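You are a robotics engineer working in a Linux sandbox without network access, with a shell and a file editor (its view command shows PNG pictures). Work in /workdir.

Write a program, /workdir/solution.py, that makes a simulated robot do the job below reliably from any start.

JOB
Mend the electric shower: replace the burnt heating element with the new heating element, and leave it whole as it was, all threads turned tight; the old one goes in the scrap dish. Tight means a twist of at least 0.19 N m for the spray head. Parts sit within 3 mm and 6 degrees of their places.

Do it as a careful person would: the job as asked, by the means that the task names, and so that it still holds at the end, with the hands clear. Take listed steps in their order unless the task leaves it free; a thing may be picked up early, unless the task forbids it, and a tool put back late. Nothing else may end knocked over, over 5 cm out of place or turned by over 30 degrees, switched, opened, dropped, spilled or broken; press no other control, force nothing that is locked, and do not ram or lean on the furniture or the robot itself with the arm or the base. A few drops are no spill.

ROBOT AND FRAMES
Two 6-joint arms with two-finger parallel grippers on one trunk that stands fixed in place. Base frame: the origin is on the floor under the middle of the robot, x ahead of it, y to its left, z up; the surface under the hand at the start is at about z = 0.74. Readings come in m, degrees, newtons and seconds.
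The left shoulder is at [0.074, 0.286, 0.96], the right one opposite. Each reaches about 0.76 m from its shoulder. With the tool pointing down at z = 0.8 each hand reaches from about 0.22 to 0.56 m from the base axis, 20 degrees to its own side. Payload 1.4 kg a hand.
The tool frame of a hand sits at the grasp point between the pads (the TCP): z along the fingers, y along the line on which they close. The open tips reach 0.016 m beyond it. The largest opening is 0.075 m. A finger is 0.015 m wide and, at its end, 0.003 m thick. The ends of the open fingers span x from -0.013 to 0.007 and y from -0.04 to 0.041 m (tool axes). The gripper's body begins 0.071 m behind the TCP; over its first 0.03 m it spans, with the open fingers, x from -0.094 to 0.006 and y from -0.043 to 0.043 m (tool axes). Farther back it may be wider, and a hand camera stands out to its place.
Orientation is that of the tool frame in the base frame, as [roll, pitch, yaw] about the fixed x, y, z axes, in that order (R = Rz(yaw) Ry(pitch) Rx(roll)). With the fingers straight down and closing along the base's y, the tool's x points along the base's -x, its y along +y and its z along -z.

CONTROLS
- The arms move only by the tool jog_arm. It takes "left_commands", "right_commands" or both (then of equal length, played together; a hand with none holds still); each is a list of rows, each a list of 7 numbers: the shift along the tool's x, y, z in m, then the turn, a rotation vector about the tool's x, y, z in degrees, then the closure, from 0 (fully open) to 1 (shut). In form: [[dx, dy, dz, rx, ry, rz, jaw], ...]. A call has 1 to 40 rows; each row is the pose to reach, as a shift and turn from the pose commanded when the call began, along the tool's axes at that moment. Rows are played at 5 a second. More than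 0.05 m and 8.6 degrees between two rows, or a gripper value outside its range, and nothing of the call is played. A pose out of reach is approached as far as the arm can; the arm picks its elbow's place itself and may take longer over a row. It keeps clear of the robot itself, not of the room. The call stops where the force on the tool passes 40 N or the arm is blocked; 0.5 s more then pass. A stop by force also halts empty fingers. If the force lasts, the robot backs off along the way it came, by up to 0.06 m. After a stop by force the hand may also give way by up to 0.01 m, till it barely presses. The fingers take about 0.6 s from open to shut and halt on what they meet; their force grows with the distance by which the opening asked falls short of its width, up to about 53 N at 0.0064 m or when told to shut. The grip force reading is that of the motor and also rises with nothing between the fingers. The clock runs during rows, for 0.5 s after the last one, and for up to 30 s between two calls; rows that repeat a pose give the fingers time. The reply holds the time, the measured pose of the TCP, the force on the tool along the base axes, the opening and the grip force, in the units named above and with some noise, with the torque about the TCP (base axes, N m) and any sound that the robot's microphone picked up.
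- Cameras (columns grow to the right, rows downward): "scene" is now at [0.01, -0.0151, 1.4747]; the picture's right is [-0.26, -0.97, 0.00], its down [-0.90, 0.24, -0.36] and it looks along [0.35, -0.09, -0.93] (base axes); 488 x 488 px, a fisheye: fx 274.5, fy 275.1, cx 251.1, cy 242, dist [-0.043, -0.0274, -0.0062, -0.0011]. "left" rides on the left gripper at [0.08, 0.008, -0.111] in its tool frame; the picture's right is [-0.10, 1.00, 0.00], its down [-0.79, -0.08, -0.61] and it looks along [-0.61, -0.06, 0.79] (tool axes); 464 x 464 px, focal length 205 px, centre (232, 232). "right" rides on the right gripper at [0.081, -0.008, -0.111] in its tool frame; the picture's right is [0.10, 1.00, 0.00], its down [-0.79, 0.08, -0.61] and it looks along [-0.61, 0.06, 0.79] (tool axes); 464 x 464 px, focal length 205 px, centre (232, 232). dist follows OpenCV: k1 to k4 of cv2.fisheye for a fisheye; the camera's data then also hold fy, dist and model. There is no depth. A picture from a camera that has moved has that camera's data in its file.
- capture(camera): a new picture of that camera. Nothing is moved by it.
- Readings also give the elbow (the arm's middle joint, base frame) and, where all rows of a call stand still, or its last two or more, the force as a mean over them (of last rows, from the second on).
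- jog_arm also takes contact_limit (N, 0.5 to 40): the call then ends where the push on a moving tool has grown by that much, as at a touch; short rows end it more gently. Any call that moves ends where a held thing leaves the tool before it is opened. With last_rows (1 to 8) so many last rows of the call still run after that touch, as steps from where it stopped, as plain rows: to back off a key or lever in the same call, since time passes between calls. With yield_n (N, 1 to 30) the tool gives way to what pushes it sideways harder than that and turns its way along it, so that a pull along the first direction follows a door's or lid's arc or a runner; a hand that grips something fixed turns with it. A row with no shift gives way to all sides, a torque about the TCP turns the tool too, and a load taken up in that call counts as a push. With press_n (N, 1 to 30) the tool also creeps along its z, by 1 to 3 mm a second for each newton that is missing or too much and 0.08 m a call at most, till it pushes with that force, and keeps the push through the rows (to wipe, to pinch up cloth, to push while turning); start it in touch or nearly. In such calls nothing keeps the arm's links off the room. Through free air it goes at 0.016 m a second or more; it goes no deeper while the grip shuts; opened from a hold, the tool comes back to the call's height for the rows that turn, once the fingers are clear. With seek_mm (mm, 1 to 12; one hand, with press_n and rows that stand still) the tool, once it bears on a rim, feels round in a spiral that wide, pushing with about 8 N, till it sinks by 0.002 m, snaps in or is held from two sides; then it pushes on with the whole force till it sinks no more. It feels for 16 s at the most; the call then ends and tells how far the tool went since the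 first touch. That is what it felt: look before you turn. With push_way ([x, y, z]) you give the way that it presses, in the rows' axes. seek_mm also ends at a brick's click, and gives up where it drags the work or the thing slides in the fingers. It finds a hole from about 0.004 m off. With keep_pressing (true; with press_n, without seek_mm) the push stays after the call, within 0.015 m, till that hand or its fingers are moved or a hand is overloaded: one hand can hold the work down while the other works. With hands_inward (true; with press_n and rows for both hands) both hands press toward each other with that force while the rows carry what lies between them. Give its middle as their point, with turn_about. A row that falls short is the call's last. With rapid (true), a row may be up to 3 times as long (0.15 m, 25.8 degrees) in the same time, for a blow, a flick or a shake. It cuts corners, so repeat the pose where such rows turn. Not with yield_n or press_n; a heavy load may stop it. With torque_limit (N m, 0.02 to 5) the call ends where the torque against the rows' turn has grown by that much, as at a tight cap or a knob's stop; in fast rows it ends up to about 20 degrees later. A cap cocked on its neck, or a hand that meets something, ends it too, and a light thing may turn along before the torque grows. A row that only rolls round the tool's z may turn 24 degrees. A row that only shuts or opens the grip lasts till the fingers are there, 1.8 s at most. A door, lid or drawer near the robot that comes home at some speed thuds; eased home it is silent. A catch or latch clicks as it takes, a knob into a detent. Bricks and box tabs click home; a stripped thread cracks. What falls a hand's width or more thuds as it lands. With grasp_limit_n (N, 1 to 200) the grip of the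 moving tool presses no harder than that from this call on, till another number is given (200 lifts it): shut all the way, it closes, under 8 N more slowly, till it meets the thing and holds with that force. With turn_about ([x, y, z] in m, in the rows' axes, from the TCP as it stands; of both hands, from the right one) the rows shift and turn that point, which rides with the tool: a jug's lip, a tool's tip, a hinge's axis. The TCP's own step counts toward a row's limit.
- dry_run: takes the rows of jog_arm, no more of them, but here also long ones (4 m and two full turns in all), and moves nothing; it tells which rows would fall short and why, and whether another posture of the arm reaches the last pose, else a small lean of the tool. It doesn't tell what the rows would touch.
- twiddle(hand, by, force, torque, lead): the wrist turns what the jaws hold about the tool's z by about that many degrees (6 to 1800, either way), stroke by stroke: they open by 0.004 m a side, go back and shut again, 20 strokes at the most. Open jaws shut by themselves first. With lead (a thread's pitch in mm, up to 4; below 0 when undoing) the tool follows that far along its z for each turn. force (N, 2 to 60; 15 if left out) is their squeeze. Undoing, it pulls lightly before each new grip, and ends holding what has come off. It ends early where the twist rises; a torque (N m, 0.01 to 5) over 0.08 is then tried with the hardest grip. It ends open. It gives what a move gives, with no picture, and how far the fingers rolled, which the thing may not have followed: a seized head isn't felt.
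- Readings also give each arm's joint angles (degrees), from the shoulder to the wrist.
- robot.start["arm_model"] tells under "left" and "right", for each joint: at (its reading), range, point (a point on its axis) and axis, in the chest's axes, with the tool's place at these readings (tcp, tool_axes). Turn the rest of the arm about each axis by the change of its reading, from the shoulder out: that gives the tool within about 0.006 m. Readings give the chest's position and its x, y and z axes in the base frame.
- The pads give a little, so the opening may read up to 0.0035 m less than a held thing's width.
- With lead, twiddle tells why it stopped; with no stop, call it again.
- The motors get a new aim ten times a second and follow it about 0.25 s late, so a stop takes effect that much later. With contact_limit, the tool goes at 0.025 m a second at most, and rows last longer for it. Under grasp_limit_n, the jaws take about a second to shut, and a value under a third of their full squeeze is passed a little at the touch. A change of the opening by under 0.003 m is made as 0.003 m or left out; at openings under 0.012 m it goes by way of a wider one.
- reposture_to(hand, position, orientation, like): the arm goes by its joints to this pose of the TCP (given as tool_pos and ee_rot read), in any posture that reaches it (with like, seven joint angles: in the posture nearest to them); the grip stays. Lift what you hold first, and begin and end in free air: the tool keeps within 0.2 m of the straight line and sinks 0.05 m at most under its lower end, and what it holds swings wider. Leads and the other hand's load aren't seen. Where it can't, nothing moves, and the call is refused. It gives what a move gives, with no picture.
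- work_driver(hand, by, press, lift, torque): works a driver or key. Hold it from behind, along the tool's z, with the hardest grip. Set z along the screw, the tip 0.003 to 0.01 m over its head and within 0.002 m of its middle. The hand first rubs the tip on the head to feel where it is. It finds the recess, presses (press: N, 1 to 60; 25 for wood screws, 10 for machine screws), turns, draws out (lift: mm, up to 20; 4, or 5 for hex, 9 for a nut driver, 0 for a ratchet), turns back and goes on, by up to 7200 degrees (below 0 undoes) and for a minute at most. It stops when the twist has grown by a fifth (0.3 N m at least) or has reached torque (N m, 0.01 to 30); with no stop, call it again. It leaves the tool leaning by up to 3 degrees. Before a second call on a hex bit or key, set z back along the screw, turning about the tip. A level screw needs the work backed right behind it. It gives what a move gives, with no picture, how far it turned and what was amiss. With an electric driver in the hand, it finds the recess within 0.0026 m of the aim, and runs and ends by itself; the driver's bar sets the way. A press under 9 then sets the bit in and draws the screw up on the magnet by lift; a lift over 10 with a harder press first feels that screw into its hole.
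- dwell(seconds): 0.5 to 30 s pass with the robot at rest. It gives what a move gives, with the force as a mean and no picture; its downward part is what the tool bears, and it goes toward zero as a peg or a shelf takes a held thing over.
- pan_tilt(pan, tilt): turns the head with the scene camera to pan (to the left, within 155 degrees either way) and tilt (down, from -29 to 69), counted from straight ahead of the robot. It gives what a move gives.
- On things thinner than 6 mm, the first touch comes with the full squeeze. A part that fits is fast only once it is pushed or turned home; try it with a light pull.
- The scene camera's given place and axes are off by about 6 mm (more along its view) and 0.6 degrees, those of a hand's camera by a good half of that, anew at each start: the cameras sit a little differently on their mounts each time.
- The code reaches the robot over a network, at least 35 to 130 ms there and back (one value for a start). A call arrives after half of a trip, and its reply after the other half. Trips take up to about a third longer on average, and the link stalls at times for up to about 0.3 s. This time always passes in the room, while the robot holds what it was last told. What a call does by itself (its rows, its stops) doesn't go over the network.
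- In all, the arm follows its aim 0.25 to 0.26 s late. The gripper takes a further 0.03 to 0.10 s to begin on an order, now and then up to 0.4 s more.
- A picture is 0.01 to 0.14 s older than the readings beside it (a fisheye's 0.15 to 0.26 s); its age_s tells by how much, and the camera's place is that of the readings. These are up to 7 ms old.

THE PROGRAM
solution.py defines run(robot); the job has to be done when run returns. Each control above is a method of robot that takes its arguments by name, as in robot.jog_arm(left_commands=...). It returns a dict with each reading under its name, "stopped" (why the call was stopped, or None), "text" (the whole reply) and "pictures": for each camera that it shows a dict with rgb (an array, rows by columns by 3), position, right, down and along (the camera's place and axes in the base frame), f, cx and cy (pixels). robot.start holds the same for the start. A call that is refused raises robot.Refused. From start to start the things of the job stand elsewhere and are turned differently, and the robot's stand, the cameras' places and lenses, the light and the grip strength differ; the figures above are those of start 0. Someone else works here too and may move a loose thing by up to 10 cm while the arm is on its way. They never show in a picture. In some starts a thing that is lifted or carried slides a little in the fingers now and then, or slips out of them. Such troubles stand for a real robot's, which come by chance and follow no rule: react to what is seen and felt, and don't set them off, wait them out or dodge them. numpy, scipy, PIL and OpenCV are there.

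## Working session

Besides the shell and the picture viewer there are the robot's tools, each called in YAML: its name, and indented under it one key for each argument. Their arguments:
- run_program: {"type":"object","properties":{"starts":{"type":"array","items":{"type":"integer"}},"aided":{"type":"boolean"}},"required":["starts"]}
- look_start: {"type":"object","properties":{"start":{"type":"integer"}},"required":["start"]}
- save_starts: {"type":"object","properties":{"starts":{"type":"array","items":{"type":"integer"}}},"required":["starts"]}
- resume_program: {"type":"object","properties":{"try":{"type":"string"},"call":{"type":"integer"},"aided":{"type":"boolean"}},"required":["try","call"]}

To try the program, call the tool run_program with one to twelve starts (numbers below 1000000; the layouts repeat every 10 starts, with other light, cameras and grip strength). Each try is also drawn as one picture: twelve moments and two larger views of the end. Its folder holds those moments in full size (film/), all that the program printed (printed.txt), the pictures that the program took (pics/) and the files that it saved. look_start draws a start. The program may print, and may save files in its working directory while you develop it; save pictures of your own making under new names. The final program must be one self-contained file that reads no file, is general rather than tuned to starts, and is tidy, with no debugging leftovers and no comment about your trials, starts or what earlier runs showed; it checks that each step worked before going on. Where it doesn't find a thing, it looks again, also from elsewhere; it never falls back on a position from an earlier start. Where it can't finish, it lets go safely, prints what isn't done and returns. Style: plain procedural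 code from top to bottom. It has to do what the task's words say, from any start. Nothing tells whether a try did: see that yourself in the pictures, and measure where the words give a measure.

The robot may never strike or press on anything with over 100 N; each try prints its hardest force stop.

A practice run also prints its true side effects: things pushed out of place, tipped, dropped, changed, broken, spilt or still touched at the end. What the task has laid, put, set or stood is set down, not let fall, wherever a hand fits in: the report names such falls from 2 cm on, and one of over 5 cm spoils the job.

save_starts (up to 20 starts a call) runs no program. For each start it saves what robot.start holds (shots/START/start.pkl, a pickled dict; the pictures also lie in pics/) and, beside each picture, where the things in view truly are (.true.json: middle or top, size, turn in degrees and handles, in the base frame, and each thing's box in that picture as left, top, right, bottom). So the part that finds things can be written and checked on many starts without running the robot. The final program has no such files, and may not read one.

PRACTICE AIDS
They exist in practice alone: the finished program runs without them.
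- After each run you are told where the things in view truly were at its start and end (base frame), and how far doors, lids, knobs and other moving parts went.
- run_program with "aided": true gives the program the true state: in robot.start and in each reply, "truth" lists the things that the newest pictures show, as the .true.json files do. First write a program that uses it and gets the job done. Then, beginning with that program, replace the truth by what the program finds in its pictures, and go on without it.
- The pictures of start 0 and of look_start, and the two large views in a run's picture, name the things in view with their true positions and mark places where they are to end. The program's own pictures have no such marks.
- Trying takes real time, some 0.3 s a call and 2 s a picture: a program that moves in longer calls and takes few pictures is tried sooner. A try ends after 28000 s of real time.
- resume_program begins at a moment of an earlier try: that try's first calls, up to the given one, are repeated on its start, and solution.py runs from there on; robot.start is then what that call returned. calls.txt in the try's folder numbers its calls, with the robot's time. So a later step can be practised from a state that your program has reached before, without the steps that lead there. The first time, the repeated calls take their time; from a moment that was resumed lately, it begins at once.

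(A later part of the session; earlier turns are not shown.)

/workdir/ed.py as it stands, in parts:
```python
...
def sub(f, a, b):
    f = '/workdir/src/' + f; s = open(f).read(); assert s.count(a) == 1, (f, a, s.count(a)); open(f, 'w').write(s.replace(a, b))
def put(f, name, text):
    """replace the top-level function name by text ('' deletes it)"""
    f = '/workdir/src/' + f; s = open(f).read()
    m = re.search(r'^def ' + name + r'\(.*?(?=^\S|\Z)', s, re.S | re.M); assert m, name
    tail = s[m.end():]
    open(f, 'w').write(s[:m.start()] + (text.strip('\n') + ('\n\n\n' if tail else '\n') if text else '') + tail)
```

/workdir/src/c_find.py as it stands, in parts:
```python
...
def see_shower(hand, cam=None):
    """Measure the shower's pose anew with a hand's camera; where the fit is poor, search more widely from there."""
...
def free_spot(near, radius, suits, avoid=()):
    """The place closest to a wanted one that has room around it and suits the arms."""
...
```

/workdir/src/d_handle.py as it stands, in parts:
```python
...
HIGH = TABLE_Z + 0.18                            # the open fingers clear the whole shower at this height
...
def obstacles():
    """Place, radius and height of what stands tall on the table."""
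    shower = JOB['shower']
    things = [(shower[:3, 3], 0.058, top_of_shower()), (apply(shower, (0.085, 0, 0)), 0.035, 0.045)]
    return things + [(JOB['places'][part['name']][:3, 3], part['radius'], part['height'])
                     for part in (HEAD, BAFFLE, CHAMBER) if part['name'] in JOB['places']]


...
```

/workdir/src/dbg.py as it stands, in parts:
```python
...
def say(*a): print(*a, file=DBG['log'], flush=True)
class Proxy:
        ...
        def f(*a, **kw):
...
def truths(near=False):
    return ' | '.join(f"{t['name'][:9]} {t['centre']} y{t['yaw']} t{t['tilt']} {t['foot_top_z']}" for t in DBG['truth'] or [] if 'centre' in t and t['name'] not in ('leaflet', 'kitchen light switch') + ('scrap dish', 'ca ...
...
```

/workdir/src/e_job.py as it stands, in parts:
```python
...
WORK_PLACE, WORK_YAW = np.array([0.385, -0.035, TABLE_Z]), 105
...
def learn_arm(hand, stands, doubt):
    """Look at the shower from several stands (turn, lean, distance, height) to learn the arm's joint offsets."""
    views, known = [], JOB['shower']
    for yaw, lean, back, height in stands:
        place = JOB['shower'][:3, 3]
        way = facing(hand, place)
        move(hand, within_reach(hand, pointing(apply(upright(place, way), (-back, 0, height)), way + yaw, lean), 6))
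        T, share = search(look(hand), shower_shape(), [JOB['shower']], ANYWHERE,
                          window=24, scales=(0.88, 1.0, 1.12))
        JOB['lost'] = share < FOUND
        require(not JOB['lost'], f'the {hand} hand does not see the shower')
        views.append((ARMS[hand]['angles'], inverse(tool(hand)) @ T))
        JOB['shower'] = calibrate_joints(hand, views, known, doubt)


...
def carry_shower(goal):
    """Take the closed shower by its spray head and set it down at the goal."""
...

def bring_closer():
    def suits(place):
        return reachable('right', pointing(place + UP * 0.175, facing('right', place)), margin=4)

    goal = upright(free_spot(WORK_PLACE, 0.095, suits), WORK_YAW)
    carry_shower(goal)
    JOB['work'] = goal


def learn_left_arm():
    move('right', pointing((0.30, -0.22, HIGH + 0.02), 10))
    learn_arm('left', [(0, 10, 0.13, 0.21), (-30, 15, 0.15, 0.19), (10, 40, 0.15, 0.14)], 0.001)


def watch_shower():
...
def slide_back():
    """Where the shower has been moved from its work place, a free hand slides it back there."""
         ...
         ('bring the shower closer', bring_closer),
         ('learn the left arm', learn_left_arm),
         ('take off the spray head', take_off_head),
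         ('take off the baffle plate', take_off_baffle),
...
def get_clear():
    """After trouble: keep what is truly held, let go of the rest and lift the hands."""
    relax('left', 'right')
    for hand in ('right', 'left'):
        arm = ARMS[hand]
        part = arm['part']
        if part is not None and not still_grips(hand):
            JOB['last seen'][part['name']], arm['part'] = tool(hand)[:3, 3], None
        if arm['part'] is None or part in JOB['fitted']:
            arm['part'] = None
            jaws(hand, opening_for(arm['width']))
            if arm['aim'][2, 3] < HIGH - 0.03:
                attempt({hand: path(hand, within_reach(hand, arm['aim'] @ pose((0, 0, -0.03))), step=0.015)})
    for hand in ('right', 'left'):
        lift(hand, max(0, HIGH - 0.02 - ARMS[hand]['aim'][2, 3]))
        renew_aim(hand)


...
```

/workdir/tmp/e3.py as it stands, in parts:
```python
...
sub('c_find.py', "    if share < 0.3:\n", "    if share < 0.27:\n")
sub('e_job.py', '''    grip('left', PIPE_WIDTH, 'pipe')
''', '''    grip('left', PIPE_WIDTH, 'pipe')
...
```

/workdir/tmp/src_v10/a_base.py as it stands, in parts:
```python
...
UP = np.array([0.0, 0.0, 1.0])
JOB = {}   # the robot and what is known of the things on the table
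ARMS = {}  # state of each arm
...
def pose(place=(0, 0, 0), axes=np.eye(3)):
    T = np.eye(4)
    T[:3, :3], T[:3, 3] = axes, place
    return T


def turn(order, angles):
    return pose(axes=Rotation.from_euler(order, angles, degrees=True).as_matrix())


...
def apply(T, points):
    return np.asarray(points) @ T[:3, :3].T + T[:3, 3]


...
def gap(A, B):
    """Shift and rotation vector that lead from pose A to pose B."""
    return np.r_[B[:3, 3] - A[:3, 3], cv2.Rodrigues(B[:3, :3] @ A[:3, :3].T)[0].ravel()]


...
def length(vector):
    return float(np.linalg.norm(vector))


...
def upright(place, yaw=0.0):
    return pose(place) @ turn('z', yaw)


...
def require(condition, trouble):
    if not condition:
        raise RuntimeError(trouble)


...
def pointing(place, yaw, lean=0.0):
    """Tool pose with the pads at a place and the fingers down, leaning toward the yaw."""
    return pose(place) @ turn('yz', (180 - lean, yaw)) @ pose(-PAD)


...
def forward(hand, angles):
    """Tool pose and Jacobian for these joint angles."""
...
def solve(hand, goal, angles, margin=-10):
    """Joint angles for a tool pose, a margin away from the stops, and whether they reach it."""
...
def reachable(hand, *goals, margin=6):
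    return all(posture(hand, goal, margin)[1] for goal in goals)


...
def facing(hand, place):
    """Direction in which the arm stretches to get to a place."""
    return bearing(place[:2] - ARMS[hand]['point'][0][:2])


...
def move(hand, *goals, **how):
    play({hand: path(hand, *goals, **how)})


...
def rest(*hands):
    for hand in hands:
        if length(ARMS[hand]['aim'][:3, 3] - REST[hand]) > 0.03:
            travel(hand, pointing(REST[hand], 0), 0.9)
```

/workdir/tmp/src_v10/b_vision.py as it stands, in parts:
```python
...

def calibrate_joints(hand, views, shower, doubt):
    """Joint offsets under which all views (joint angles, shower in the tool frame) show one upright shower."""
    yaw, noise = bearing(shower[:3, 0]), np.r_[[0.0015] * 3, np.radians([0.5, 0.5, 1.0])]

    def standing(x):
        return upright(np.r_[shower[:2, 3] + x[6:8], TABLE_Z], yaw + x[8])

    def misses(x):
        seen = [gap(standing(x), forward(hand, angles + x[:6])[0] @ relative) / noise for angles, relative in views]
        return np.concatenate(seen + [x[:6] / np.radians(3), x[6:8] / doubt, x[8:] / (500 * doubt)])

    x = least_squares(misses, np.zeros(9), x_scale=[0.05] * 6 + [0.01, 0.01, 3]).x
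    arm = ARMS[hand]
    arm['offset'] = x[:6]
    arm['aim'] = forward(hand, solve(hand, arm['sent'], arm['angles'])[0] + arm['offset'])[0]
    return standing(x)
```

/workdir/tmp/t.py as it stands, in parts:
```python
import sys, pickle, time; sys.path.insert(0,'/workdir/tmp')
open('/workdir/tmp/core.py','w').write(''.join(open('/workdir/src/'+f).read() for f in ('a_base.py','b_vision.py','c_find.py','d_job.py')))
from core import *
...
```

resume_program:
  try: "073_start218"
  call: 251
  aided: true

```text
start 218: the program ran to its end; ended at 429 s after 47 calls; force stops 0; side effects: none; picture: runs/075_start218/film.png
truly, at the start (base frame, m): electric shower middle [0.503, -0.029, 0.77], turned -105.0 degrees; new heating element middle [0.361, -0.157, 0.752], turned -30.0 degrees; spray head middle [0.498, -0.047, 0.822], turned -105.0 degrees; scrap dish top [0.479, 0.195, 0.744], turned -90.0 degrees; scrap dish middle [0.479, 0.195, 0.752], turned -90.0 degrees; card holder middle [0.501, -0.256, 0.747], turned -87.0 degrees
truly, at the end (base frame, m): electric shower middle [0.396, -0.005, 0.77], turned -86.0 degrees; baffle plate middle [0.375, -0.404, 0.752], turned -109.0 degrees; new heating element middle [0.398, -0.023, 0.791], turned -87.0 degrees; heating chamber middle [0.494, -0.359, 0.768], turned -93.0 degrees; spray head middle [0.337, -0.247, 0.776], turned -6.0 degrees; burnt heating element middle [0.48, 0.206, 0.757], turned -74.0 degrees; scrap dish middle [0.479, 0.195, 0.752], turned -90.0 degrees; card holder middle [0.501, -0.256, 0.747], turned -87.0 degrees; leaflet middle [0.822, -0.037, 0.873], turned -93.0 degrees
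truly, parts that move: kitchen light switch slides from 0 (shut) to 4 (open) mm: -0 at the start, -0 to -0 on the way, -0 at the end
The shower is mended.
```

```bash
cd /workdir && grep -E 'slide_back|pinch_wall|hold_pipe|^back' runs/075_start218/log.txt runs/074_start209/log.txt -h | cut -c1-175
```

```text
  #259 t371 pinch_wall/look_down_at/jaws r n1 p[ 266.5 -373.7  981.8] lag[ 0.2  0.1 -1.2][0. 0. 0.] F[-1.1, -0.2, 0.4] T[0.06, -0.02, 0.01] w0.0749 
  #260 t375 pinch_wall/look_down_at/travel r n14 p[499.1   6.  920. ] lag[ 1.3 -1.9  3.2][ 0.2 -0.8 -0.2] F[-4.4, -2.7, -0.7] T[0.02, -0.02, 0.0] w0.0749 
v2 slide_back/pinch_wall/see_shower share 0.88 [493.8 -21.8 741.7] yaw101.1 tilt[-0.6 -0.1]
  #262 t376 slide_back/pinch_wall/jaws r n1 p[497.6   5.7 914.5] lag[-0.2 -2.2 -2.3][-0.3  0.  -0.1] F[1.0, 0.6, -0.2] T[-0.06, 0.01, -0.02] w0.0284 
  #263 t378 experiment/slide_back/pinch_wall r n4 p[501.7 -45.6 869.9] lag[-1.7  1.6 -3.6][-0.1  0.7  0.7] F[1.6, 0.5, 0.3] T[-0.02, 0.04, 0.02] w0.0284 
  #264 t379 slide_back/pinch_wall/settle r n3 p[505.  -44.  835.3] lag[1.  2.8 3.9][ 0.4 -0.2  0.6] F[-0.5, 0.2, 0.0] T[0.0, 0.04, -0.02] w0.0284 
  #265 t380 slide_back/pinch_wall/settle r n2 p[503.8 -46.7 831.3] lag[0.6 2.4 2.9][ 0.3 -0.   0.4] F[-0.1, -0.1, 2.1] T[-0.01, 0.03, -0.01] w0.0284 
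  #266 t380 experiment/slide_back/pinch_wall r n1 p[503.3 -46.5 813.2] lag[-0.2  2.6  2.8][0.2 0.2 0.4] F[0.4, 0.2, 0.8] T[0.0, 0.03, 0.04] w0.0284 
  #267 t382 pinch_wall/grip/jaws r n1 p[504.8 -45.9 813.9] lag[1.3 3.2 3.5][ 0.4 -0.2  0.1] F[0.3, 0.3, 1.2] T[-0.02, -0.06, 0.02] w0.002 
  #268 t385 experiment/slide_back r n14 p[406.1 -62.1 813.9] lag[7.8 2.1 4.5][ 0.8 -1.3 -0.5] F[3.0, 0.9, 1.0] T[0.02, 0.2, -0.08] w0.002 
  #269 t386 slide_back/let_go/jaws r n1 p[403.4 -63.8 813. ] lag[5.1 0.4 3.6][ 0.6 -0.7 -0.6] F[0.5, -0.2, 1.1] T[0.0, 0.02, -0.03] w0.0261 
  #271 t388 experiment/slide_back/lift r n7 p[397.1 -66.2 895.8] lag[-0.1 -1.2 -4. ][-0.3  0.4 -0.2] F[-0.6, 0.2, -1.1] T[0.01, -0.03, 0.04] w0.0261 
v3 experiment/slide_back/see_shower share 0.85 [392.6 -37.1 740.6] yaw92.6 tilt[-0.3 -0. ]
back [392.6 -37.1 740.6] yaw92.6 tilt[-0.3 -0. ] electric  [0.398, -0.007, 0.77] y-86.0 t0 [0.74, 0.8] | baffle pl [0.375, -0.404, 0.752] y-109.0 t0 [0.74, 0.765] | new heati 
  #241 t324 hold_pipe/watch_shower/jaws l n1 p[261.5 343.3 979.9] lag[ 0.  0. -2.][0. 0. 0.] F[-0.6, 0.7, -0.4] T[0.01, -0.05, -0.02] w0.0748 
  #242 t328 hold_pipe/watch_shower/travel l n15 p[343.6  11.5 884.9] lag[2.6 0.3 2.1][ 0.1 -0.3  0.4] F[0.1, 0.8, 0.3] T[0.04, 0.01, 0.02] w0.0748 
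v2 slide_back/hold_pipe/see_shower share 0.66 [ 359.7 -119.5  739.8] yaw107.2 tilt[-0.3  0.1]
  #244 t329 slide_back/hold_pipe/jaws l n1 p[343.4  11.5 884.8] lag[2.4 0.3 2. ][-0.  -0.2  0.2] F[1.1, 0.5, 1.1] T[0.02, -0.01, 0.03] w0.0548 
  #245 t331 slide_back/hold_pipe/settle l n6 p[346.3 -35.8 792.1] lag[ 0.7 -0.   2.1][-0.  -0.3  0.1] F[-0.1, 0.0, 0.6] T[0.02, 0.0, 0.03] w0.0548 
  #246 t332 experiment/slide_back/hold_pipe l n1 p[345.7 -35.3 781.5] lag[0.5 0.5 0.7][ 0.2 -0.2  0. ] F[0.7, 0.6, 0.4] T[0.04, 0.01, 0.0] w0.0548 
  #247 t333 hold_pipe/grip/jaws l n1 p[345.8 -35.6 781.8] lag[0.6 0.2 1. ][ 0.1 -0.2  0.1] F[0.7, -0.3, -0.6] T[-0.05, 0.08, 0.03] w0.0262 
  #248 t336 experiment/slide_back l n12 p[374.4  49.3 779.8] lag[-0.7 -3.3 -0.4][-0.4 -0.2 -0.1] F[0.2, -0.1, -0.9] T[0.04, -0.03, 0.03] w0.0262 
  #249 t337 slide_back/let_go/jaws l n1 p[373.2  50.2 778.7] lag[-1.9 -2.4 -1.5][-0.1  0.1 -0.5] F[-0.1, -0.8, -0.7] T[-0.03, 0.0, -0.02] w0.0502 
  #251 t339 experiment/slide_back/lift l n6 p[371.7  52.5 868.3] lag[-2.8 -0.4 -3. ][-0.   0.3 -0.2] F[1.4, -0.6, -1.8] T[0.0, -0.06, -0.02] w0.0502 
v3 experiment/slide_back/see_shower share 0.63 [383.3 -41.  739.8] yaw104.2 tilt[-0.3  0. ]
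back [383.3 -41.  739.8] yaw104.2 tilt[-0.3  0. ] electric  [0.397, -0.02, 0.77] y-75.0 t0 [0.74, 0.8] | baffle pl [0.382, -0.413, 0.752] y-110.0 t0 [0.74, 0.765] | new heati 
```

```bash
cd /workdir && cat > tmp/e4.py <<'EOF'
from ed import *
put('e_job.py', 'learn_left_arm', '')
put('e_job.py', 'bring_closer', '''
def bring_closer():
    """Set the shower where both hands can work on it; the left arm is learnt on it while it stands there."""
    def suits(place):
        return reachable('right', pointing(place + UP * 0.175, facing('right', place)), margin=4)

    rest('left')
    carry_shower(upright(free_spot(WORK_PLACE, 0.095, suits), WORK_YAW))
    move('right', pointing((0.30, -0.20, HIGH + 0.02), 35))
    learn_arm('left', [(0, 10, 0.13, 0.21), (-30, 15, 0.15, 0.19), (10, 40, 0.15, 0.14)], 0.001)
    learnt = JOB['shower']
    require(length(gap(learnt, see_shower('right'))[:2]) < 0.02, 'the two hands see the shower at different places')
    JOB['shower'] = JOB['work'] = learnt
''')
sub('e_job.py', "         ('learn the left arm', learn_left_arm),\n", "")
sub('e_job.py', '''    views, known = [], JOB['shower']
''', '''    views, known = [], JOB['shower']
    set_offsets(hand, np.zeros(6))
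''')
sub('b_vision.py', '''    arm = ARMS[hand]
    arm['offset'] = x[:6]
    arm['aim'] = forward(hand, solve(hand, arm['sent'], arm['angles'])[0] + arm['offset'])[0]
    return standing(x)
''', '''    say('   residual', np.abs(misses(x)[:-9]).max(), np.abs(misses(x)[-9:]).max())
    require(np.abs(misses(x)).max() < 8, 'the views of the shower do not agree')
    set_offsets(hand, x[:6])
    return standing(x)
''')
sub('b_vision.py', '''def calibrate_joints(''', '''def set_offsets(hand, offsets):
    arm = ARMS[hand]
    arm.update(offset=offsets, aim=forward(hand, solve(hand, arm['sent'], arm['angles'])[0] + offsets)[0])


def calibrate_joints(''')
EOF
python3 - < tmp/e4.py; cat > tmp/x11.py <<'EOF'
RNG = {}
def shove():
    rng = RNG.setdefault('r', np.random.default_rng(int(abs(ARMS['right']['offset'][0]) * 1e6)))
    old, work = JOB['shower'], JOB['work']
    for _ in range(100):
        v = apply(turn('z', rng.uniform(0, 360)), (rng.choice([0.05, 0.1, 0.1]), 0, 0)); G = pose(v) @ work @ turn('z', rng.uniform(-8, 8))
        pts = [(G[:3, 3], 0.07), (apply(G, (0.1, 0, 0)), 0.03)]
        if all(length((p - q)[:2]) > r + s for p, r in pts for q, s, _ in obstacles()[2:]) and all(np.linalg.norm(JOB['clutter'] - p[:2], axis=1).min() > r for p, r in pts[1:]) and length((G[:3, 3] - JOB['dish'])[:2]) > 0.14: break
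    say('SHOVE', v * 1000); print('shove', np.round(v * 1000))
    try:
        get_clear(); JOB['work'] = G; slide_back(); rest('left')
    except RuntimeError as e:
        print('  shove failed', e); say('SHOVE FAILED', e); get_clear(); rest('left')
    JOB.update(shower=old, work=work, lost=False); say('SHOVED', truths())
def shoving(k, f):
    def g():
        if k in SHOVES and k not in RNG: RNG[k] = 1; shove()
        f()
    return g
SHOVES = (3, 7, 9, 10, 11, 12, 13)
STEPS = [(n, shoving(k, f)) for k, (n, f) in enumerate(STEPS)]
EOF
python3 mk.py exp=tmp/x11.py
```

```text
(no output)
```

run_program:
  starts: [220,221,222,223,224,225,226,228]
  aided: true

```text
start 220: the program ran to its end; ended at 452 s after 341 calls; force stops 1, the hardest at 42 N; side effects: wj element old on the floor; picture: runs/076_start220/film.png
truly, at the start (base frame, m): electric shower middle [0.537, -0.132, 0.77], turned -80.0 degrees; new heating element middle [0.512, -0.335, 0.771], turned -67.0 degrees; spray head middle [0.54, -0.15, 0.822], turned -80.0 degrees; scrap dish top [0.483, 0.173, 0.744], turned -76.0 degrees; card holder middle [0.512, -0.335, 0.747], turned -67.0 degrees; scrap dish middle [0.483, 0.173, 0.752], turned -76.0 degrees
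truly, at the end (base frame, m): electric shower middle [0.249, -0.293, 0.775], turned -53.0 degrees; baffle plate middle [0.364, -0.411, 0.752], turned -110.0 degrees; new heating element middle [0.512, -0.335, 0.771], turned -67.0 degrees; heating chamber middle [0.444, -0.187, 0.768], turned -68.0 degrees; spray head middle [0.362, -0.25, 0.776], turned -7.0 degrees; burnt heating element middle [-0.499, -0.848, 0.092], turned 116.0 degrees; scrap dish top [0.483, 0.173, 0.744], turned -76.0 degrees; card holder middle [0.512, -0.335, 0.747], turned -67.0 degrees; scrap dish middle [0.483, 0.173, 0.752], turned -76.0 degrees
truly, parts that move: kitchen light switch slides from 0 (shut) to 4 (open) mm: -0 at the start, -0 to -0 on the way, -0 at the end
shove [-96.  28.   0.]
Trouble in the step "take off the spray head": the left hand does not see the shower where it was
shove [-39. -31.   0.]
Trouble in the step "lay the burnt element in the dish": the burnt element is not where it was
Trouble in the step "lay the burnt element in the dish": the fingers missed the burnt element
Trouble in the step "lay the burnt element in the dish": the fingers missed the burnt element
Trouble in the step "lay the burnt element in the dish": a move was stopped: stopped in row 2 (right hand): the force on the tool passed its limit at 42 N (the readings are from after the stop); the commanded pose is now the measured one
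Not done: lay the burnt element in the dish, fit the new element, fit the heating chamber, fit the baffle plate, put on the spray head, screw the spray head tight, put the shower back, take the hands away

start 221: the program ran to its end; ended at 1083 s after 815 calls; force stops 2, the hardest at 57 N; side effects: wj scrap was pushed out of place; picture: runs/076_start221/film.png
truly, at the start (base frame, m): electric shower middle [0.499, -0.131, 0.77], turned -97.0 degrees; new heating element middle [0.526, -0.285, 0.752], turned -91.0 degrees; spray head middle [0.497, -0.148, 0.822], turned -97.0 degrees; scrap dish top [0.508, 0.172, 0.744], turned -88.0 degrees; card holder middle [0.457, -0.311, 0.747], turned -88.0 degrees; scrap dish middle [0.508, 0.172, 0.752], turned -88.0 degrees
truly, at the end (base frame, m): electric shower middle [0.494, -0.134, 0.77], turned -96.0 degrees; baffle plate middle [0.215, -0.091, 0.752], turned 112.0 degrees; spray head middle [0.492, -0.151, 0.822], turned -22.0 degrees; burnt heating element middle [0.381, 0.197, 0.757], turned -113.0 degrees; scrap dish top [0.369, 0.211, 0.744], turned -98.0 degrees; scrap dish middle [0.369, 0.211, 0.752], turned -98.0 degrees; card holder middle [0.457, -0.311, 0.747], turned -88.0 degrees
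truly, parts that move: kitchen light switch slides from 0 (shut) to 4 (open) mm: -0 at the start, -0 to -0 on the way, -0 at the end
shove [-97. -24.   0.]
Trouble in the step "take off the spray head": the left hand does not see the shower where it was
shove [ 5. 50.  0.]
shove [-25.  43.   0.]
Trouble in the step "fit the heating chamber": a move was stopped: stopped in row 3 (right hand): the force on the tool passed its limit at 57 N (the readings are from after the stop); the commanded pose is now the measured one
Trouble in the step "fit the heating chamber": the right hand does not see the shower where it was
Trouble in the step "fit the heating chamber": a move was stopped: stopped in row 2 (left hand): the force on the tool passed its limit at 41 N (the readings are from after the stop); the commanded pose is now the measured one
shove [64. 77.  0.]
Trouble in the step "fit the baffle plate": the right hand does not see the shower where it was
shove [-87.  50.   0.]
Trouble in the step "put on the spray head": a move was stopped: out of reach
shove [-47.  17.   0.]
Trouble in the step "screw the spray head tight": a turn was stopped: out of reach
shove [-65.  76.   0.]
Trouble in the step "put the shower back": the right hand does not see the shower where it was
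The shower is mended.

start 222: the program ran to its end; ended at 958 s after 699 calls; force stops 0; side effects: none; picture: runs/076_start222/film.png
truly, at the start (base frame, m): electric shower middle [0.514, -0.123, 0.77], turned -72.0 degrees; new heating element middle [0.494, -0.371, 0.771], turned -103.0 degrees; spray head middle [0.52, -0.14, 0.822], turned -72.0 degrees; scrap dish top [0.525, 0.112, 0.744], turned -111.0 degrees; scrap dish middle [0.525, 0.112, 0.752], turned -111.0 degrees; card holder middle [0.494, -0.371, 0.747], turned -103.0 degrees
truly, at the end (base frame, m): electric shower middle [0.509, -0.126, 0.77], turned -72.0 degrees; spray head middle [0.515, -0.143, 0.822], turned -11.0 degrees; burnt heating element middle [0.529, 0.116, 0.757], turned -19.0 degrees; scrap dish top [0.525, 0.112, 0.744], turned -111.0 degrees; card holder middle [0.49, -0.371, 0.747], turned -103.0 degrees; scrap dish middle [0.525, 0.112, 0.752], turned -111.0 degrees
truly, parts that move: kitchen light switch slides from 0 (shut) to 4 (open) mm: -0 at the start, -0 to -0 on the way, -0 at the end
shove [-59. -81.   0.]
  shove failed the left hand does not see the shower where it was
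Trouble in the step "take off the spray head": a move was stopped: out of reach
shove [-53. -85.   0.]
Trouble in the step "fit the new element": the right hand does not see the shower where it was
shove [-87.  49.   0.]
Trouble in the step "fit the heating chamber": the fingers missed the heating chamber
Trouble in the step "fit the heating chamber": the right hand does not see the shower where it was
shove [-27.  42.   0.]
shove [50.  5.  0.]
shove [-93.  37.   0.]
  shove failed the left hand does not see the shower where it was
Trouble in the step "screw the spray head tight": the left hand does not see the shower where it was
shove [ -7. 100.   0.]
Trouble in the step "put the shower back": the right hand does not see the shower where it was
The shower is mended.

start 223: the program ran to its end; ended at 953 s after 694 calls; force stops 0; side effects: none; picture: runs/076_start223/film.png
truly, at the start (base frame, m): electric shower middle [0.504, -0.083, 0.77], turned -94.0 degrees; new heating element middle [0.464, -0.263, 0.771], turned -89.0 degrees; spray head middle [0.503, -0.101, 0.822], turned -94.0 degrees; scrap dish top [0.486, 0.239, 0.744], turned -64.0 degrees; card holder middle [0.464, -0.263, 0.747], turned -89.0 degrees; scrap dish middle [0.486, 0.239, 0.752], turned -64.0 degrees
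truly, at the end (base frame, m): electric shower middle [0.496, -0.083, 0.77], turned -94.0 degrees; spray head middle [0.495, -0.101, 0.822], turned -20.0 degrees; burnt heating element middle [0.485, 0.237, 0.757], turned -39.0 degrees; scrap dish top [0.486, 0.239, 0.744], turned -64.0 degrees; card holder middle [0.461, -0.263, 0.747], turned -89.0 degrees; scrap dish middle [0.486, 0.239, 0.752], turned -64.0 degrees
truly, parts that move: kitchen light switch slides from 0 (shut) to 4 (open) mm: -0 at the start, -0 to -0 on the way, -0 at the end
shove [29. 41.  0.]
Trouble in the step "take off the spray head": a place is out of reach of the right hand
shove [44. 24.  0.]
shove [56. 83.  0.]
Trouble in the step "fit the heating chamber": the fingers missed the heating chamber
shove [-96. -27.   0.]
Trouble in the step "fit the baffle plate": the right hand does not see the shower where it was
shove [ 49. -12.   0.]
shove [-49. -87.   0.]
Trouble in the step "screw the spray head tight": the left hand does not see the shower where it was
shove [-45. -89.   0.]
Trouble in the step "put the shower back": the right hand does not see the shower where it was
The shower is mended.

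start 224: the program ran to its end; ended at 978 s after 693 calls; force stops 0; side effects: wj scrap was pushed out of place; picture: runs/076_start224/film.png
truly, at the start (base frame, m): electric shower middle [0.518, -0.066, 0.77], turned -108.0 degrees; new heating element middle [0.417, -0.336, 0.752], turned 77.0 degrees; spray head middle [0.513, -0.083, 0.822], turned -108.0 degrees; scrap dish top [0.476, 0.182, 0.744], turned -101.0 degrees; scrap dish middle [0.476, 0.182, 0.752], turned -101.0 degrees; card holder middle [0.51, -0.271, 0.747], turned -104.0 degrees
truly, at the end (base frame, m): electric shower middle [0.51, -0.069, 0.77], turned -107.0 degrees; spray head middle [0.505, -0.086, 0.822], turned -32.0 degrees; burnt heating element middle [0.494, 0.245, 0.757], turned 95.0 degrees; scrap dish top [0.497, 0.265, 0.744], turned -117.0 degrees; scrap dish middle [0.497, 0.265, 0.752], turned -117.0 degrees; card holder middle [0.51, -0.271, 0.747], turned -104.0 degrees
truly, parts that move: kitchen light switch slides from 0 (shut) to 4 (open) mm: -0 at the start, -0 to -0 on the way, -0 at the end
shove [ -2. 100.   0.]
Trouble in the step "take off the spray head": the left hand does not see the shower where it was
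shove [ -9. -49.   0.]
Trouble in the step "fit the new element": the left hand does not see the shower where it was
shove [11. 49.  0.]
Trouble in the step "fit the heating chamber": a place is out of reach of the right hand
shove [50. -3.  0.]
shove [46. 20.  0.]
shove [-30.  95.   0.]
Trouble in the step "screw the spray head tight": the left hand does not see the shower where it was
shove [97. 24.  0.]
Trouble in the step "put the shower back": the right hand does not see the shower where it was
The shower is mended.

start 225: the program ran to its end; ended at 844 s after 585 calls; force stops 0; side effects: none; picture: runs/076_start225/film.png
truly, at the start (base frame, m): electric shower middle [0.493, -0.101, 0.77], turned -110.0 degrees; new heating element middle [0.497, -0.357, 0.771], turned -100.0 degrees; spray head middle [0.487, -0.117, 0.822], turned -110.0 degrees; scrap dish top [0.505, 0.119, 0.744], turned -93.0 degrees; card holder middle [0.497, -0.357, 0.747], turned -100.0 degrees; scrap dish middle [0.505, 0.119, 0.752], turned -93.0 degrees
truly, at the end (base frame, m): electric shower middle [0.489, -0.102, 0.77], turned -110.0 degrees; spray head middle [0.482, -0.118, 0.822], turned -28.0 degrees; burnt heating element middle [0.501, 0.116, 0.757], turned -47.0 degrees; scrap dish top [0.505, 0.119, 0.744], turned -93.0 degrees; card holder middle [0.494, -0.357, 0.747], turned -100.0 degrees; scrap dish middle [0.505, 0.119, 0.752], turned -93.0 degrees
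truly, parts that move: kitchen light switch slides from 0 (shut) to 4 (open) mm: -0 at the start, -0 to -0 on the way, -0 at the end
shove [-76. -65.   0.]
shove [ 31. -39.   0.]
shove [ -2. 100.   0.]
Trouble in the step "fit the heating chamber": the right hand does not see the shower where it was
shove [12. 49.  0.]
shove [-10.  99.   0.]
Trouble in the step "put on the spray head": a place is out of reach of the right hand
shove [-36.  34.   0.]
shove [-34.  36.   0.]
The shower is mended.

start 226: the program ran to its end; ended at 977 s after 738 calls; force stops 0; side effects: none; picture: runs/076_start226/film.png
truly, at the start (base frame, m): electric shower middle [0.502, 0.048, 0.77], turned -88.0 degrees; new heating element middle [0.549, -0.175, 0.752], turned 57.0 degrees; spray head middle [0.502, 0.03, 0.822], turned -88.0 degrees; scrap dish top [0.475, 0.285, 0.744], turned -84.0 degrees; scrap dish middle [0.475, 0.285, 0.752], turned -84.0 degrees; card holder middle [0.443, -0.194, 0.747], turned -93.0 degrees
truly, at the end (base frame, m): electric shower middle [0.499, 0.049, 0.77], turned -88.0 degrees; spray head middle [0.5, 0.031, 0.822], turned -17.0 degrees; burnt heating element middle [0.482, 0.287, 0.757], turned 86.0 degrees; scrap dish top [0.475, 0.285, 0.744], turned -84.0 degrees; scrap dish middle [0.475, 0.285, 0.752], turned -84.0 degrees; card holder middle [0.451, -0.204, 0.747], turned -96.0 degrees
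truly, parts that move: kitchen light switch slides from 0 (shut) to 4 (open) mm: -0 at the start, -0 to -0 on the way, -0 at the end
shove [-83. -56.   0.]
Trouble in the step "take off the spray head": the left hand does not see the shower where it was
shove [ 32. -38.   0.]
Trouble in the step "lay the burnt element in the dish": a move was stopped: stopped in row 7 (left hand): the held thing left the tool; the commanded pose is now the measured one
Trouble in the step "fit the new element": a move was stopped: stopped in row 5 (right hand): the held thing left the tool; the commanded pose is now the measured one
shove [-72. -69.   0.]
Trouble in the step "fit the heating chamber": the right hand does not see the shower where it was
shove [-42. -28.   0.]
shove [-47. -88.   0.]
shove [-75. -67.   0.]
shove [-52.  86.   0.]
Trouble in the step "put the shower back": the right hand does not see the shower where it was
The shower is mended.

start 228: the program ran to its end; ended at 991 s after 734 calls; force stops 1, the hardest at 40 N; side effects: none; picture: runs/076_start228/film.png
truly, at the start (base frame, m): electric shower middle [0.503, -0.029, 0.77], turned -105.0 degrees; new heating element middle [0.361, -0.157, 0.752], turned -30.0 degrees; spray head middle [0.498, -0.047, 0.822], turned -105.0 degrees; scrap dish top [0.479, 0.195, 0.744], turned -90.0 degrees; card holder middle [0.501, -0.256, 0.747], turned -87.0 degrees; scrap dish middle [0.479, 0.195, 0.752], turned -90.0 degrees
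truly, at the end (base frame, m): electric shower middle [0.496, -0.029, 0.77], turned -104.0 degrees; baffle plate middle [0.407, -0.255, 0.752], turned 27.0 degrees; spray head middle [0.491, -0.046, 0.822], turned -32.0 degrees; burnt heating element middle [0.483, 0.203, 0.757], turned -69.0 degrees; scrap dish top [0.479, 0.195, 0.744], turned -90.0 degrees; card holder middle [0.501, -0.256, 0.747], turned -87.0 degrees; scrap dish middle [0.479, 0.195, 0.752], turned -90.0 degrees
truly, parts that move: kitchen light switch slides from 0 (shut) to 4 (open) mm: -0 at the start, -0 to -0 on the way, -0 at the end
shove [ -5. 100.   0.]
Trouble in the step "take off the spray head": the left hand does not see the shower where it was
shove [-34. -37.   0.]
Trouble in the step "fit the new element": a place is out of reach of the right hand
shove [-32. -95.   0.]
Trouble in the step "fit the heating chamber": a move was stopped: stopped in row 2 (right hand): the force on the tool passed its limit at 40 N (the readings are from after the stop); the commanded pose is now the measured one
shove [ 82. -57.   0.]
Trouble in the step "fit the baffle plate": the right hand does not see the shower where it was
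shove [ 73. -68.   0.]
Trouble in the step "put on the spray head": a place is out of reach of the right hand
shove [-13.  48.   0.]
shove [-83. -56.   0.]
Trouble in the step "put the shower back": the right hand does not see the shower where it was
The shower is mended.
```

```bash
cd /workdir && grep -h residual runs/076*/log.txt | awk '{if($2>a)a=$2; if($3>b)b=$3} END{print a,b}'; for r in runs/076*; do grep -E '^v[0-9]+ bring_closer/(see_shower|carry_shower/see_shower)' $r/log.txt | tail -2 | cut -c1-110; done; sed -n '/^== 7 /,/^== 7r3/p' runs/076_start220/log.txt | cut -c1-170 | tail -52
```

```text
2.2502516673218085 1.5825117243283784
v8 bring_closer/carry_shower/see_shower share 0.67 [ 541.7 -161.   741.2] yaw97.9 tilt[-0.2 -0. ]
v9 bring_closer/carry_shower/see_shower share 0.66 [381.  -38.3 742.7] yaw105.6 tilt[-0.2 -0.4]
v9 bring_closer/carry_shower/see_shower share 0.59 [381.3 -37.  742.1] yaw106.1 tilt[-0.3 -0.5]
v10 bring_closer/carry_shower/see_shower share 0.59 [381.3 -37.  742.2] yaw106.1 tilt[-0.3 -0.5]
v8 bring_closer/carry_shower/see_shower share 0.67 [ 523.2 -148.6  741.6] yaw106.6 tilt[-0.   0.1]
v9 bring_closer/carry_shower/see_shower share 0.63 [380.5 -37.8 742.8] yaw105.4 tilt[-0.  -0.2]
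v8 bring_closer/carry_shower/see_shower share 0.72 [495.5 -90.2 742. ] yaw86.9 tilt[-0.3  0. ]
v9 bring_closer/carry_shower/see_shower share 0.61 [380.7 -38.1 742.1] yaw105.4 tilt[-0.1 -0.3]
v9 bring_closer/carry_shower/see_shower share 0.58 [381.7 -40.4 741.5] yaw105.3 tilt[-0.  -0.1]
v10 bring_closer/carry_shower/see_shower share 0.58 [381.7 -40.4 741.5] yaw105.3 tilt[-0.1 -0.1]
v9 bring_closer/carry_shower/see_shower share 0.55 [377.3 -40.1 742.4] yaw105.3 tilt[ 0.1 -0.3]
v10 bring_closer/carry_shower/see_shower share 0.55 [377.3 -40.1 742.4] yaw105.3 tilt[ 0.1 -0.3]
v8 bring_closer/carry_shower/see_shower share 0.65 [502.9  48.9 742.2] yaw94.1 tilt[-0.2 -0.2]
v9 bring_closer/carry_shower/see_shower share 0.61 [370.6 -41.8 739. ] yaw105.0 tilt[ 0.1 -0. ]
v9 bring_closer/carry_shower/see_shower share 0.59 [382.3 -39.4 741.2] yaw105.3 tilt[ 0.  -0.2]
v10 bring_closer/carry_shower/see_shower share 0.59 [382.2 -39.4 741.2] yaw105.3 tilt[ 0.  -0.2]
  #247 t343 slide_back/let_go/jaws l n1 p[314.4  30.3 761.5] lag[ 2.   0.1 -0.1][ 0.1 -0.   0.3] F[0.3, 0.0, -0.1] T[0.01, 0.01, 0.02] w0.0502 
  #249 t346 shove/slide_back/lift l n7 p[312.3  30.9 849.4] lag[-0.1  0.8 -2.2][0.3 0.3 0. ] F[0.0, 0.8, -0.7] T[0.0, -0.02, 0.01] w0.0502 
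v40 shove/slide_back/see_shower share 0.61 [346.3 -73.1 739. ] yaw105.2 tilt[-0.3  0.3]
  #251 t350 shove/rest/travel l n17 p[235.3 339.  981.5] lag[-0.2 -2.  -0.8][-0.2 -0.2  0.1] F[-2.0, -0.2, -0.9] T[0.0, -0.04, -0.01] w0.0502 
SHOVED electric  [0.335, -0.047, 0.77] y-74.0 t0 [0.74, 0.8] | new heati [0.512, -0.335, 0.771] y-67.0 t0 [0.747, 0.796] | heating c [0.444, -0.187, 0.768] y-68.0 t0 [0.7
   dish [491.9 159.3 744. ] [ 99.4 131.8]
  #253 t352 locate/look_down_at/jaws r n1 p[ 255.4 -380.8  981.6] lag[-0.3  0.7 -1.5][0.2 0.3 0.2] F[-0.2, -0.3, -0.3] T[-0.02, 0.0, 0.02] w0.0749 
  #255 t355 look_down_at/travel r n13 p[304.2 -13.5 889. ] lag[ 1.  -0.9  2.6][ 0.2 -0.2 -0.4] F[1.0, 0.9, 1.0] T[-0.05, 0.01, 0.0] w0.0749 
v41 locate/see_near/see_loose share 0.59 [396.8 -69.4 756.1] yaw105.8 tilt[-14.   55.6]
v42 see_near/see_loose/improved share 0.63 [395.4 -70.1 757.9] yaw105.0 tilt[-13.9  55.5]
v43 see_near/see_loose/improved share 0.64 [394.9 -70.2 758.4] yaw104.7 tilt[-13.8  55.5]
  #258 t356 scrap/pick_up/jaws r n1 p[303.8 -13.9 888. ] lag[ 0.6 -1.3  1.6][ 0.  -0.2 -0.2] F[-0.4, 0.9, 0.3] T[-0.02, -0.02, -0.01] w0.0488 
  #259 t360 scrap/pick_up/travel r n13 p[393.6 -46.9 815.6] lag[-0.2  0.6  7.6][ 0.1 -0.4 -0.2] F[-0.4, -1.2, 3.2] T[0.0, 0.05, 0.03] w0.0488 
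v44 scrap/pick_up/see_loose share 0.29 [411.5 -72.1 757.2] yaw100.6 tilt[-9.8 56.4]
v45 pick_up/see_loose/improved share 0.31 [411.3 -73.9 756.4] yaw99.7 tilt[-9.  56.5]
v46 pick_up/see_loose/improved share 0.31 [410.4 -70.5 752.5] yaw99.7 tilt[-8.9 56.5]
TROUBLE lay the burnt element in the dish the burnt element is not where it was
  #261 t361 get_clear/relax l n1 p[235.8 338.  982.2] lag[ 0.  -1.  -1.2][-0.1 -0.  -0.2] F[0.0, 0.7, 0.1] T[0.0, 0.01, -0.01] w0.0502 
  #261 t361 get_clear/relax r n1 p[393.4 -46.7 816.7] lag[-0.2  0.2 -0.9][-0.   0.   0.1] F[-0.7, -0.4, 0.8] T[-0.02, 0.01, 0.04] w0.0488 
  #262 t362 get_clear/jaws r n1 p[393.1 -47.2 816.6] lag[-0.5 -0.3 -1. ][-0.1 -0.   0. ] F[0.6, 1.4, -0.5] T[0.01, -0.01, 0.04] w0.0728 
  #263 t363 get_clear r n3 p[394.7 -58.9 840.9] lag[-1.8 -0.6 -4.6][-0.4  0.2 -0.1] F[-0.1, 0.1, -0.8] T[-0.02, -0.03, -0.04] w0.0728 
  #264 t364 get_clear/jaws l n1 p[235.6 338.4 982.2] lag[-0.2 -0.6 -1.2][-0.1 -0.  -0.1] F[-1.1, -0.7, 0.0] T[0.02, -0.01, -0.02] w0.0743 
  #266 t365 get_clear/lift r n4 p[396.  -59.1 896.8] lag[-0.1 -0.5 -4.6][-0.4  0.2 -0.1] F[0.5, 0.2, -0.6] T[0.02, -0.05, -0.01] w0.0728 
  #268 t366 get_clear/lift l n1 p[235.6 338.4 982.2] lag[-0.2 -0.6 -1.2][-0.1 -0.  -0.1] F[-0.9, -0.4, 0.0] T[0.0, -0.01, 0.01] w0.0743 
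== 7r2 call 268 t=366.3 electric  [0.335, -0.047, 0.77] y-73.0 t0 [0.74, 0.8] | baffle pl [0.364, -0.411, 0.752] y-110.0 t0 [0.74, 0.765] | new heati [0.512, -0.335, 0.77
  #269 t370 survey/rest/travel r n18 p[ 256.7 -380.   982.7] lag[ 1.   1.5 -0.4][ 0.2 -0.3  0.5] F[-1.9, 1.0, -1.4] T[0.0, -0.06, -0.02] w0.0728 
   dish [491.9 159.3 744. ] [ 99.4 131.8]
  #271 t371 look_on_shower/look_down_at/jaws r n1 p[ 256.8 -380.2  982.5] lag[ 1.1  1.3 -0.6][ 0.2 -0.2  0.3] F[-0.7, 1.1, -0.2] T[-0.01, -0.01, 0.0] w0.0728 
  #273 t375 look_on_shower/look_down_at/travel r n12 p[374.7 -33.7 914.2] lag[ 0.7 -1.3  2.9][-0.  -0.3 -0.4] F[3.1, 1.6, -0.2] T[-0.03, 0.05, -0.03] w0.0728 
v47 pick_up/locate/look_on_shower share 0.17 [355.7 -57.6 737.1] yaw102.6 tilt[ 1.  -2.4]
v48 locate/look_on_shower/see_loose share 0.74 [399.2 -47.5 763. ] yaw-150.0 tilt[-25.3 -14.6]
v49 look_on_shower/see_loose/improved share 0.77 [403.8 -45.3 754.5] yaw-149.9 tilt[-25.9 -14.1]
v50 look_on_shower/see_loose/improved share 0.75 [402.1 -45.8 757.4] yaw-150.0 tilt[-25.6 -14.6]
  #276 t377 scrap/pick_up/jaws r n1 p[374.5 -34.  913.4] lag[ 0.5 -1.6  2.1][-0.  -0.2 -0.3] F[0.3, -0.6, 0.7] T[-0.03, 0.01, -0.02] w0.0488 
  #277 t379 scrap/pick_up/travel r n7 p[377.9 -47.6 843.7] lag[ 1.  -0.2  2.4][ 0.3 -0.1 -0.1] F[-1.5, -0.3, 1.7] T[-0.05, 0.06, -0.03] w0.0488 
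v51 scrap/pick_up/see_loose share 0.63 [394.9 -39.5 759.4] yaw-152.9 tilt[-22.3 -27.7]
v52 pick_up/see_loose/improved share 0.76 [382.9 -32.5 757.4] yaw-155.6 tilt[-15.6 -37.5]
v53 pick_up/see_loose/improved share 0.81 [366.7 -38.7 758.6] yaw-154.9 tilt[-12.2 -38.7]
  #279 t381 scrap/pick_up/settle r n6 p[354.7 -63.7 808.7] lag[-1.   0.3  0.4][-0.2  0.4 -0.1] F[-1.1, -1.0, 1.3] T[0.01, 0.01, 0.0] w0.0488 
  #280 t382 scrap/pick_up/settle r n2 p[357.4 -62.5 810. ] lag[0.9 1.7 2. ][ 0.2 -0.1 -0.2] F[0.2, -0.6, 1.1] T[0.01, 0.04, 0.02] w0.0488 
  #281 t383 scrap/pick_up/settle r n2 p[356.3 -64.8 808.6] lag[1.1 0.6 2. ][ 0.1 -0.3 -0.1] F[0.0, -0.8, 0.9] T[0.01, 0.05, 0.01] w0.0488 
  #282 t384 g/scrap/pick_up r n1 p[364.4 -59.3 803.3] lag[ 9.5  5.6 13.2][ 1.8 -2.8  0.4] F[-0.2, 0.4, 4.8] T[-0.18, 0.01, -0.08] w0.0486 
  #283 t385 close_on/grip/jaws r n1 p[368.3 -55.8 808.2] lag[13.4  9.1 18.1][ 2.5 -3.5  0.4] F[0.7, -0.7, 4.3] T[0.05, 0.07, -0.01] w0.0 
TROUBLE lay the burnt element in the dish the fingers missed the burnt element
  #284 t386 get_clear/relax l n1 p[235.9 338.5 982.8] lag[ 0.3  0.1 -1.4][0. 0. 0.] F[-0.4, 0.2, 0.2] T[0.02, 0.03, 0.03] w0.0743 
  #284 t386 get_clear/relax r n1 p[368.9 -55.4 809.3] lag[ 0.6  0.4 -0.9][ 0.1 -0.2  0.1] F[-2.2, -1.1, 0.9] T[0.05, 0.01, 0.05] w0.0 
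  #285 t387 get_clear/jaws r n1 p[369.5 -55.6 809.8] lag[ 1.2  0.2 -0.4][ 0.1 -0.3  0. ] F[0.5, 0.1, -1.6] T[0.04, -0.02, -0.02] w0.0239 
  #286 t388 get_clear r n3 p[360.5 -79.2 826. ] lag[ 1.3  0.8 -0.4][ 0.2 -0.3 -0.1] F[-0.6, 0.8, -3.0] T[0.03, -0.05, -0.05] w0.0239 
  #287 t389 get_clear/jaws l n1 p[236.  338.1 982.8] lag[ 0.4 -0.3 -1.4][0. 0. 0.] F[0.6, -0.2, -0.4] T[0.02, -0.02, -0.03] w0.0743 
  #289 t391 get_clear/lift r n5 p[357.9 -80.7 898.5] lag[-0.7 -0.4 -2.9][-0.1  0.3 -0.1] F[0.1, -1.1, -1.0] T[0.03, -0.04, 0.03] w0.0239 
  #291 t392 get_clear/lift l n1 p[236.  338.1 982.8] lag[ 0.4 -0.3 -1.4][0. 0. 0.] F[-0.6, 0.4, -0.6] T[-0.01, 0.04, -0.02] w0.0743 
== 7r3 call 291 t=391.7 electric  [0.345, -0.056, 0.77] y-19.0 t0 [0.74, 0.8] | baffle pl [0.364, -0.411, 0.752] y-110.0 t0 [0.74, 0.765] | new heati [0.512, -0.335, 0.77
```

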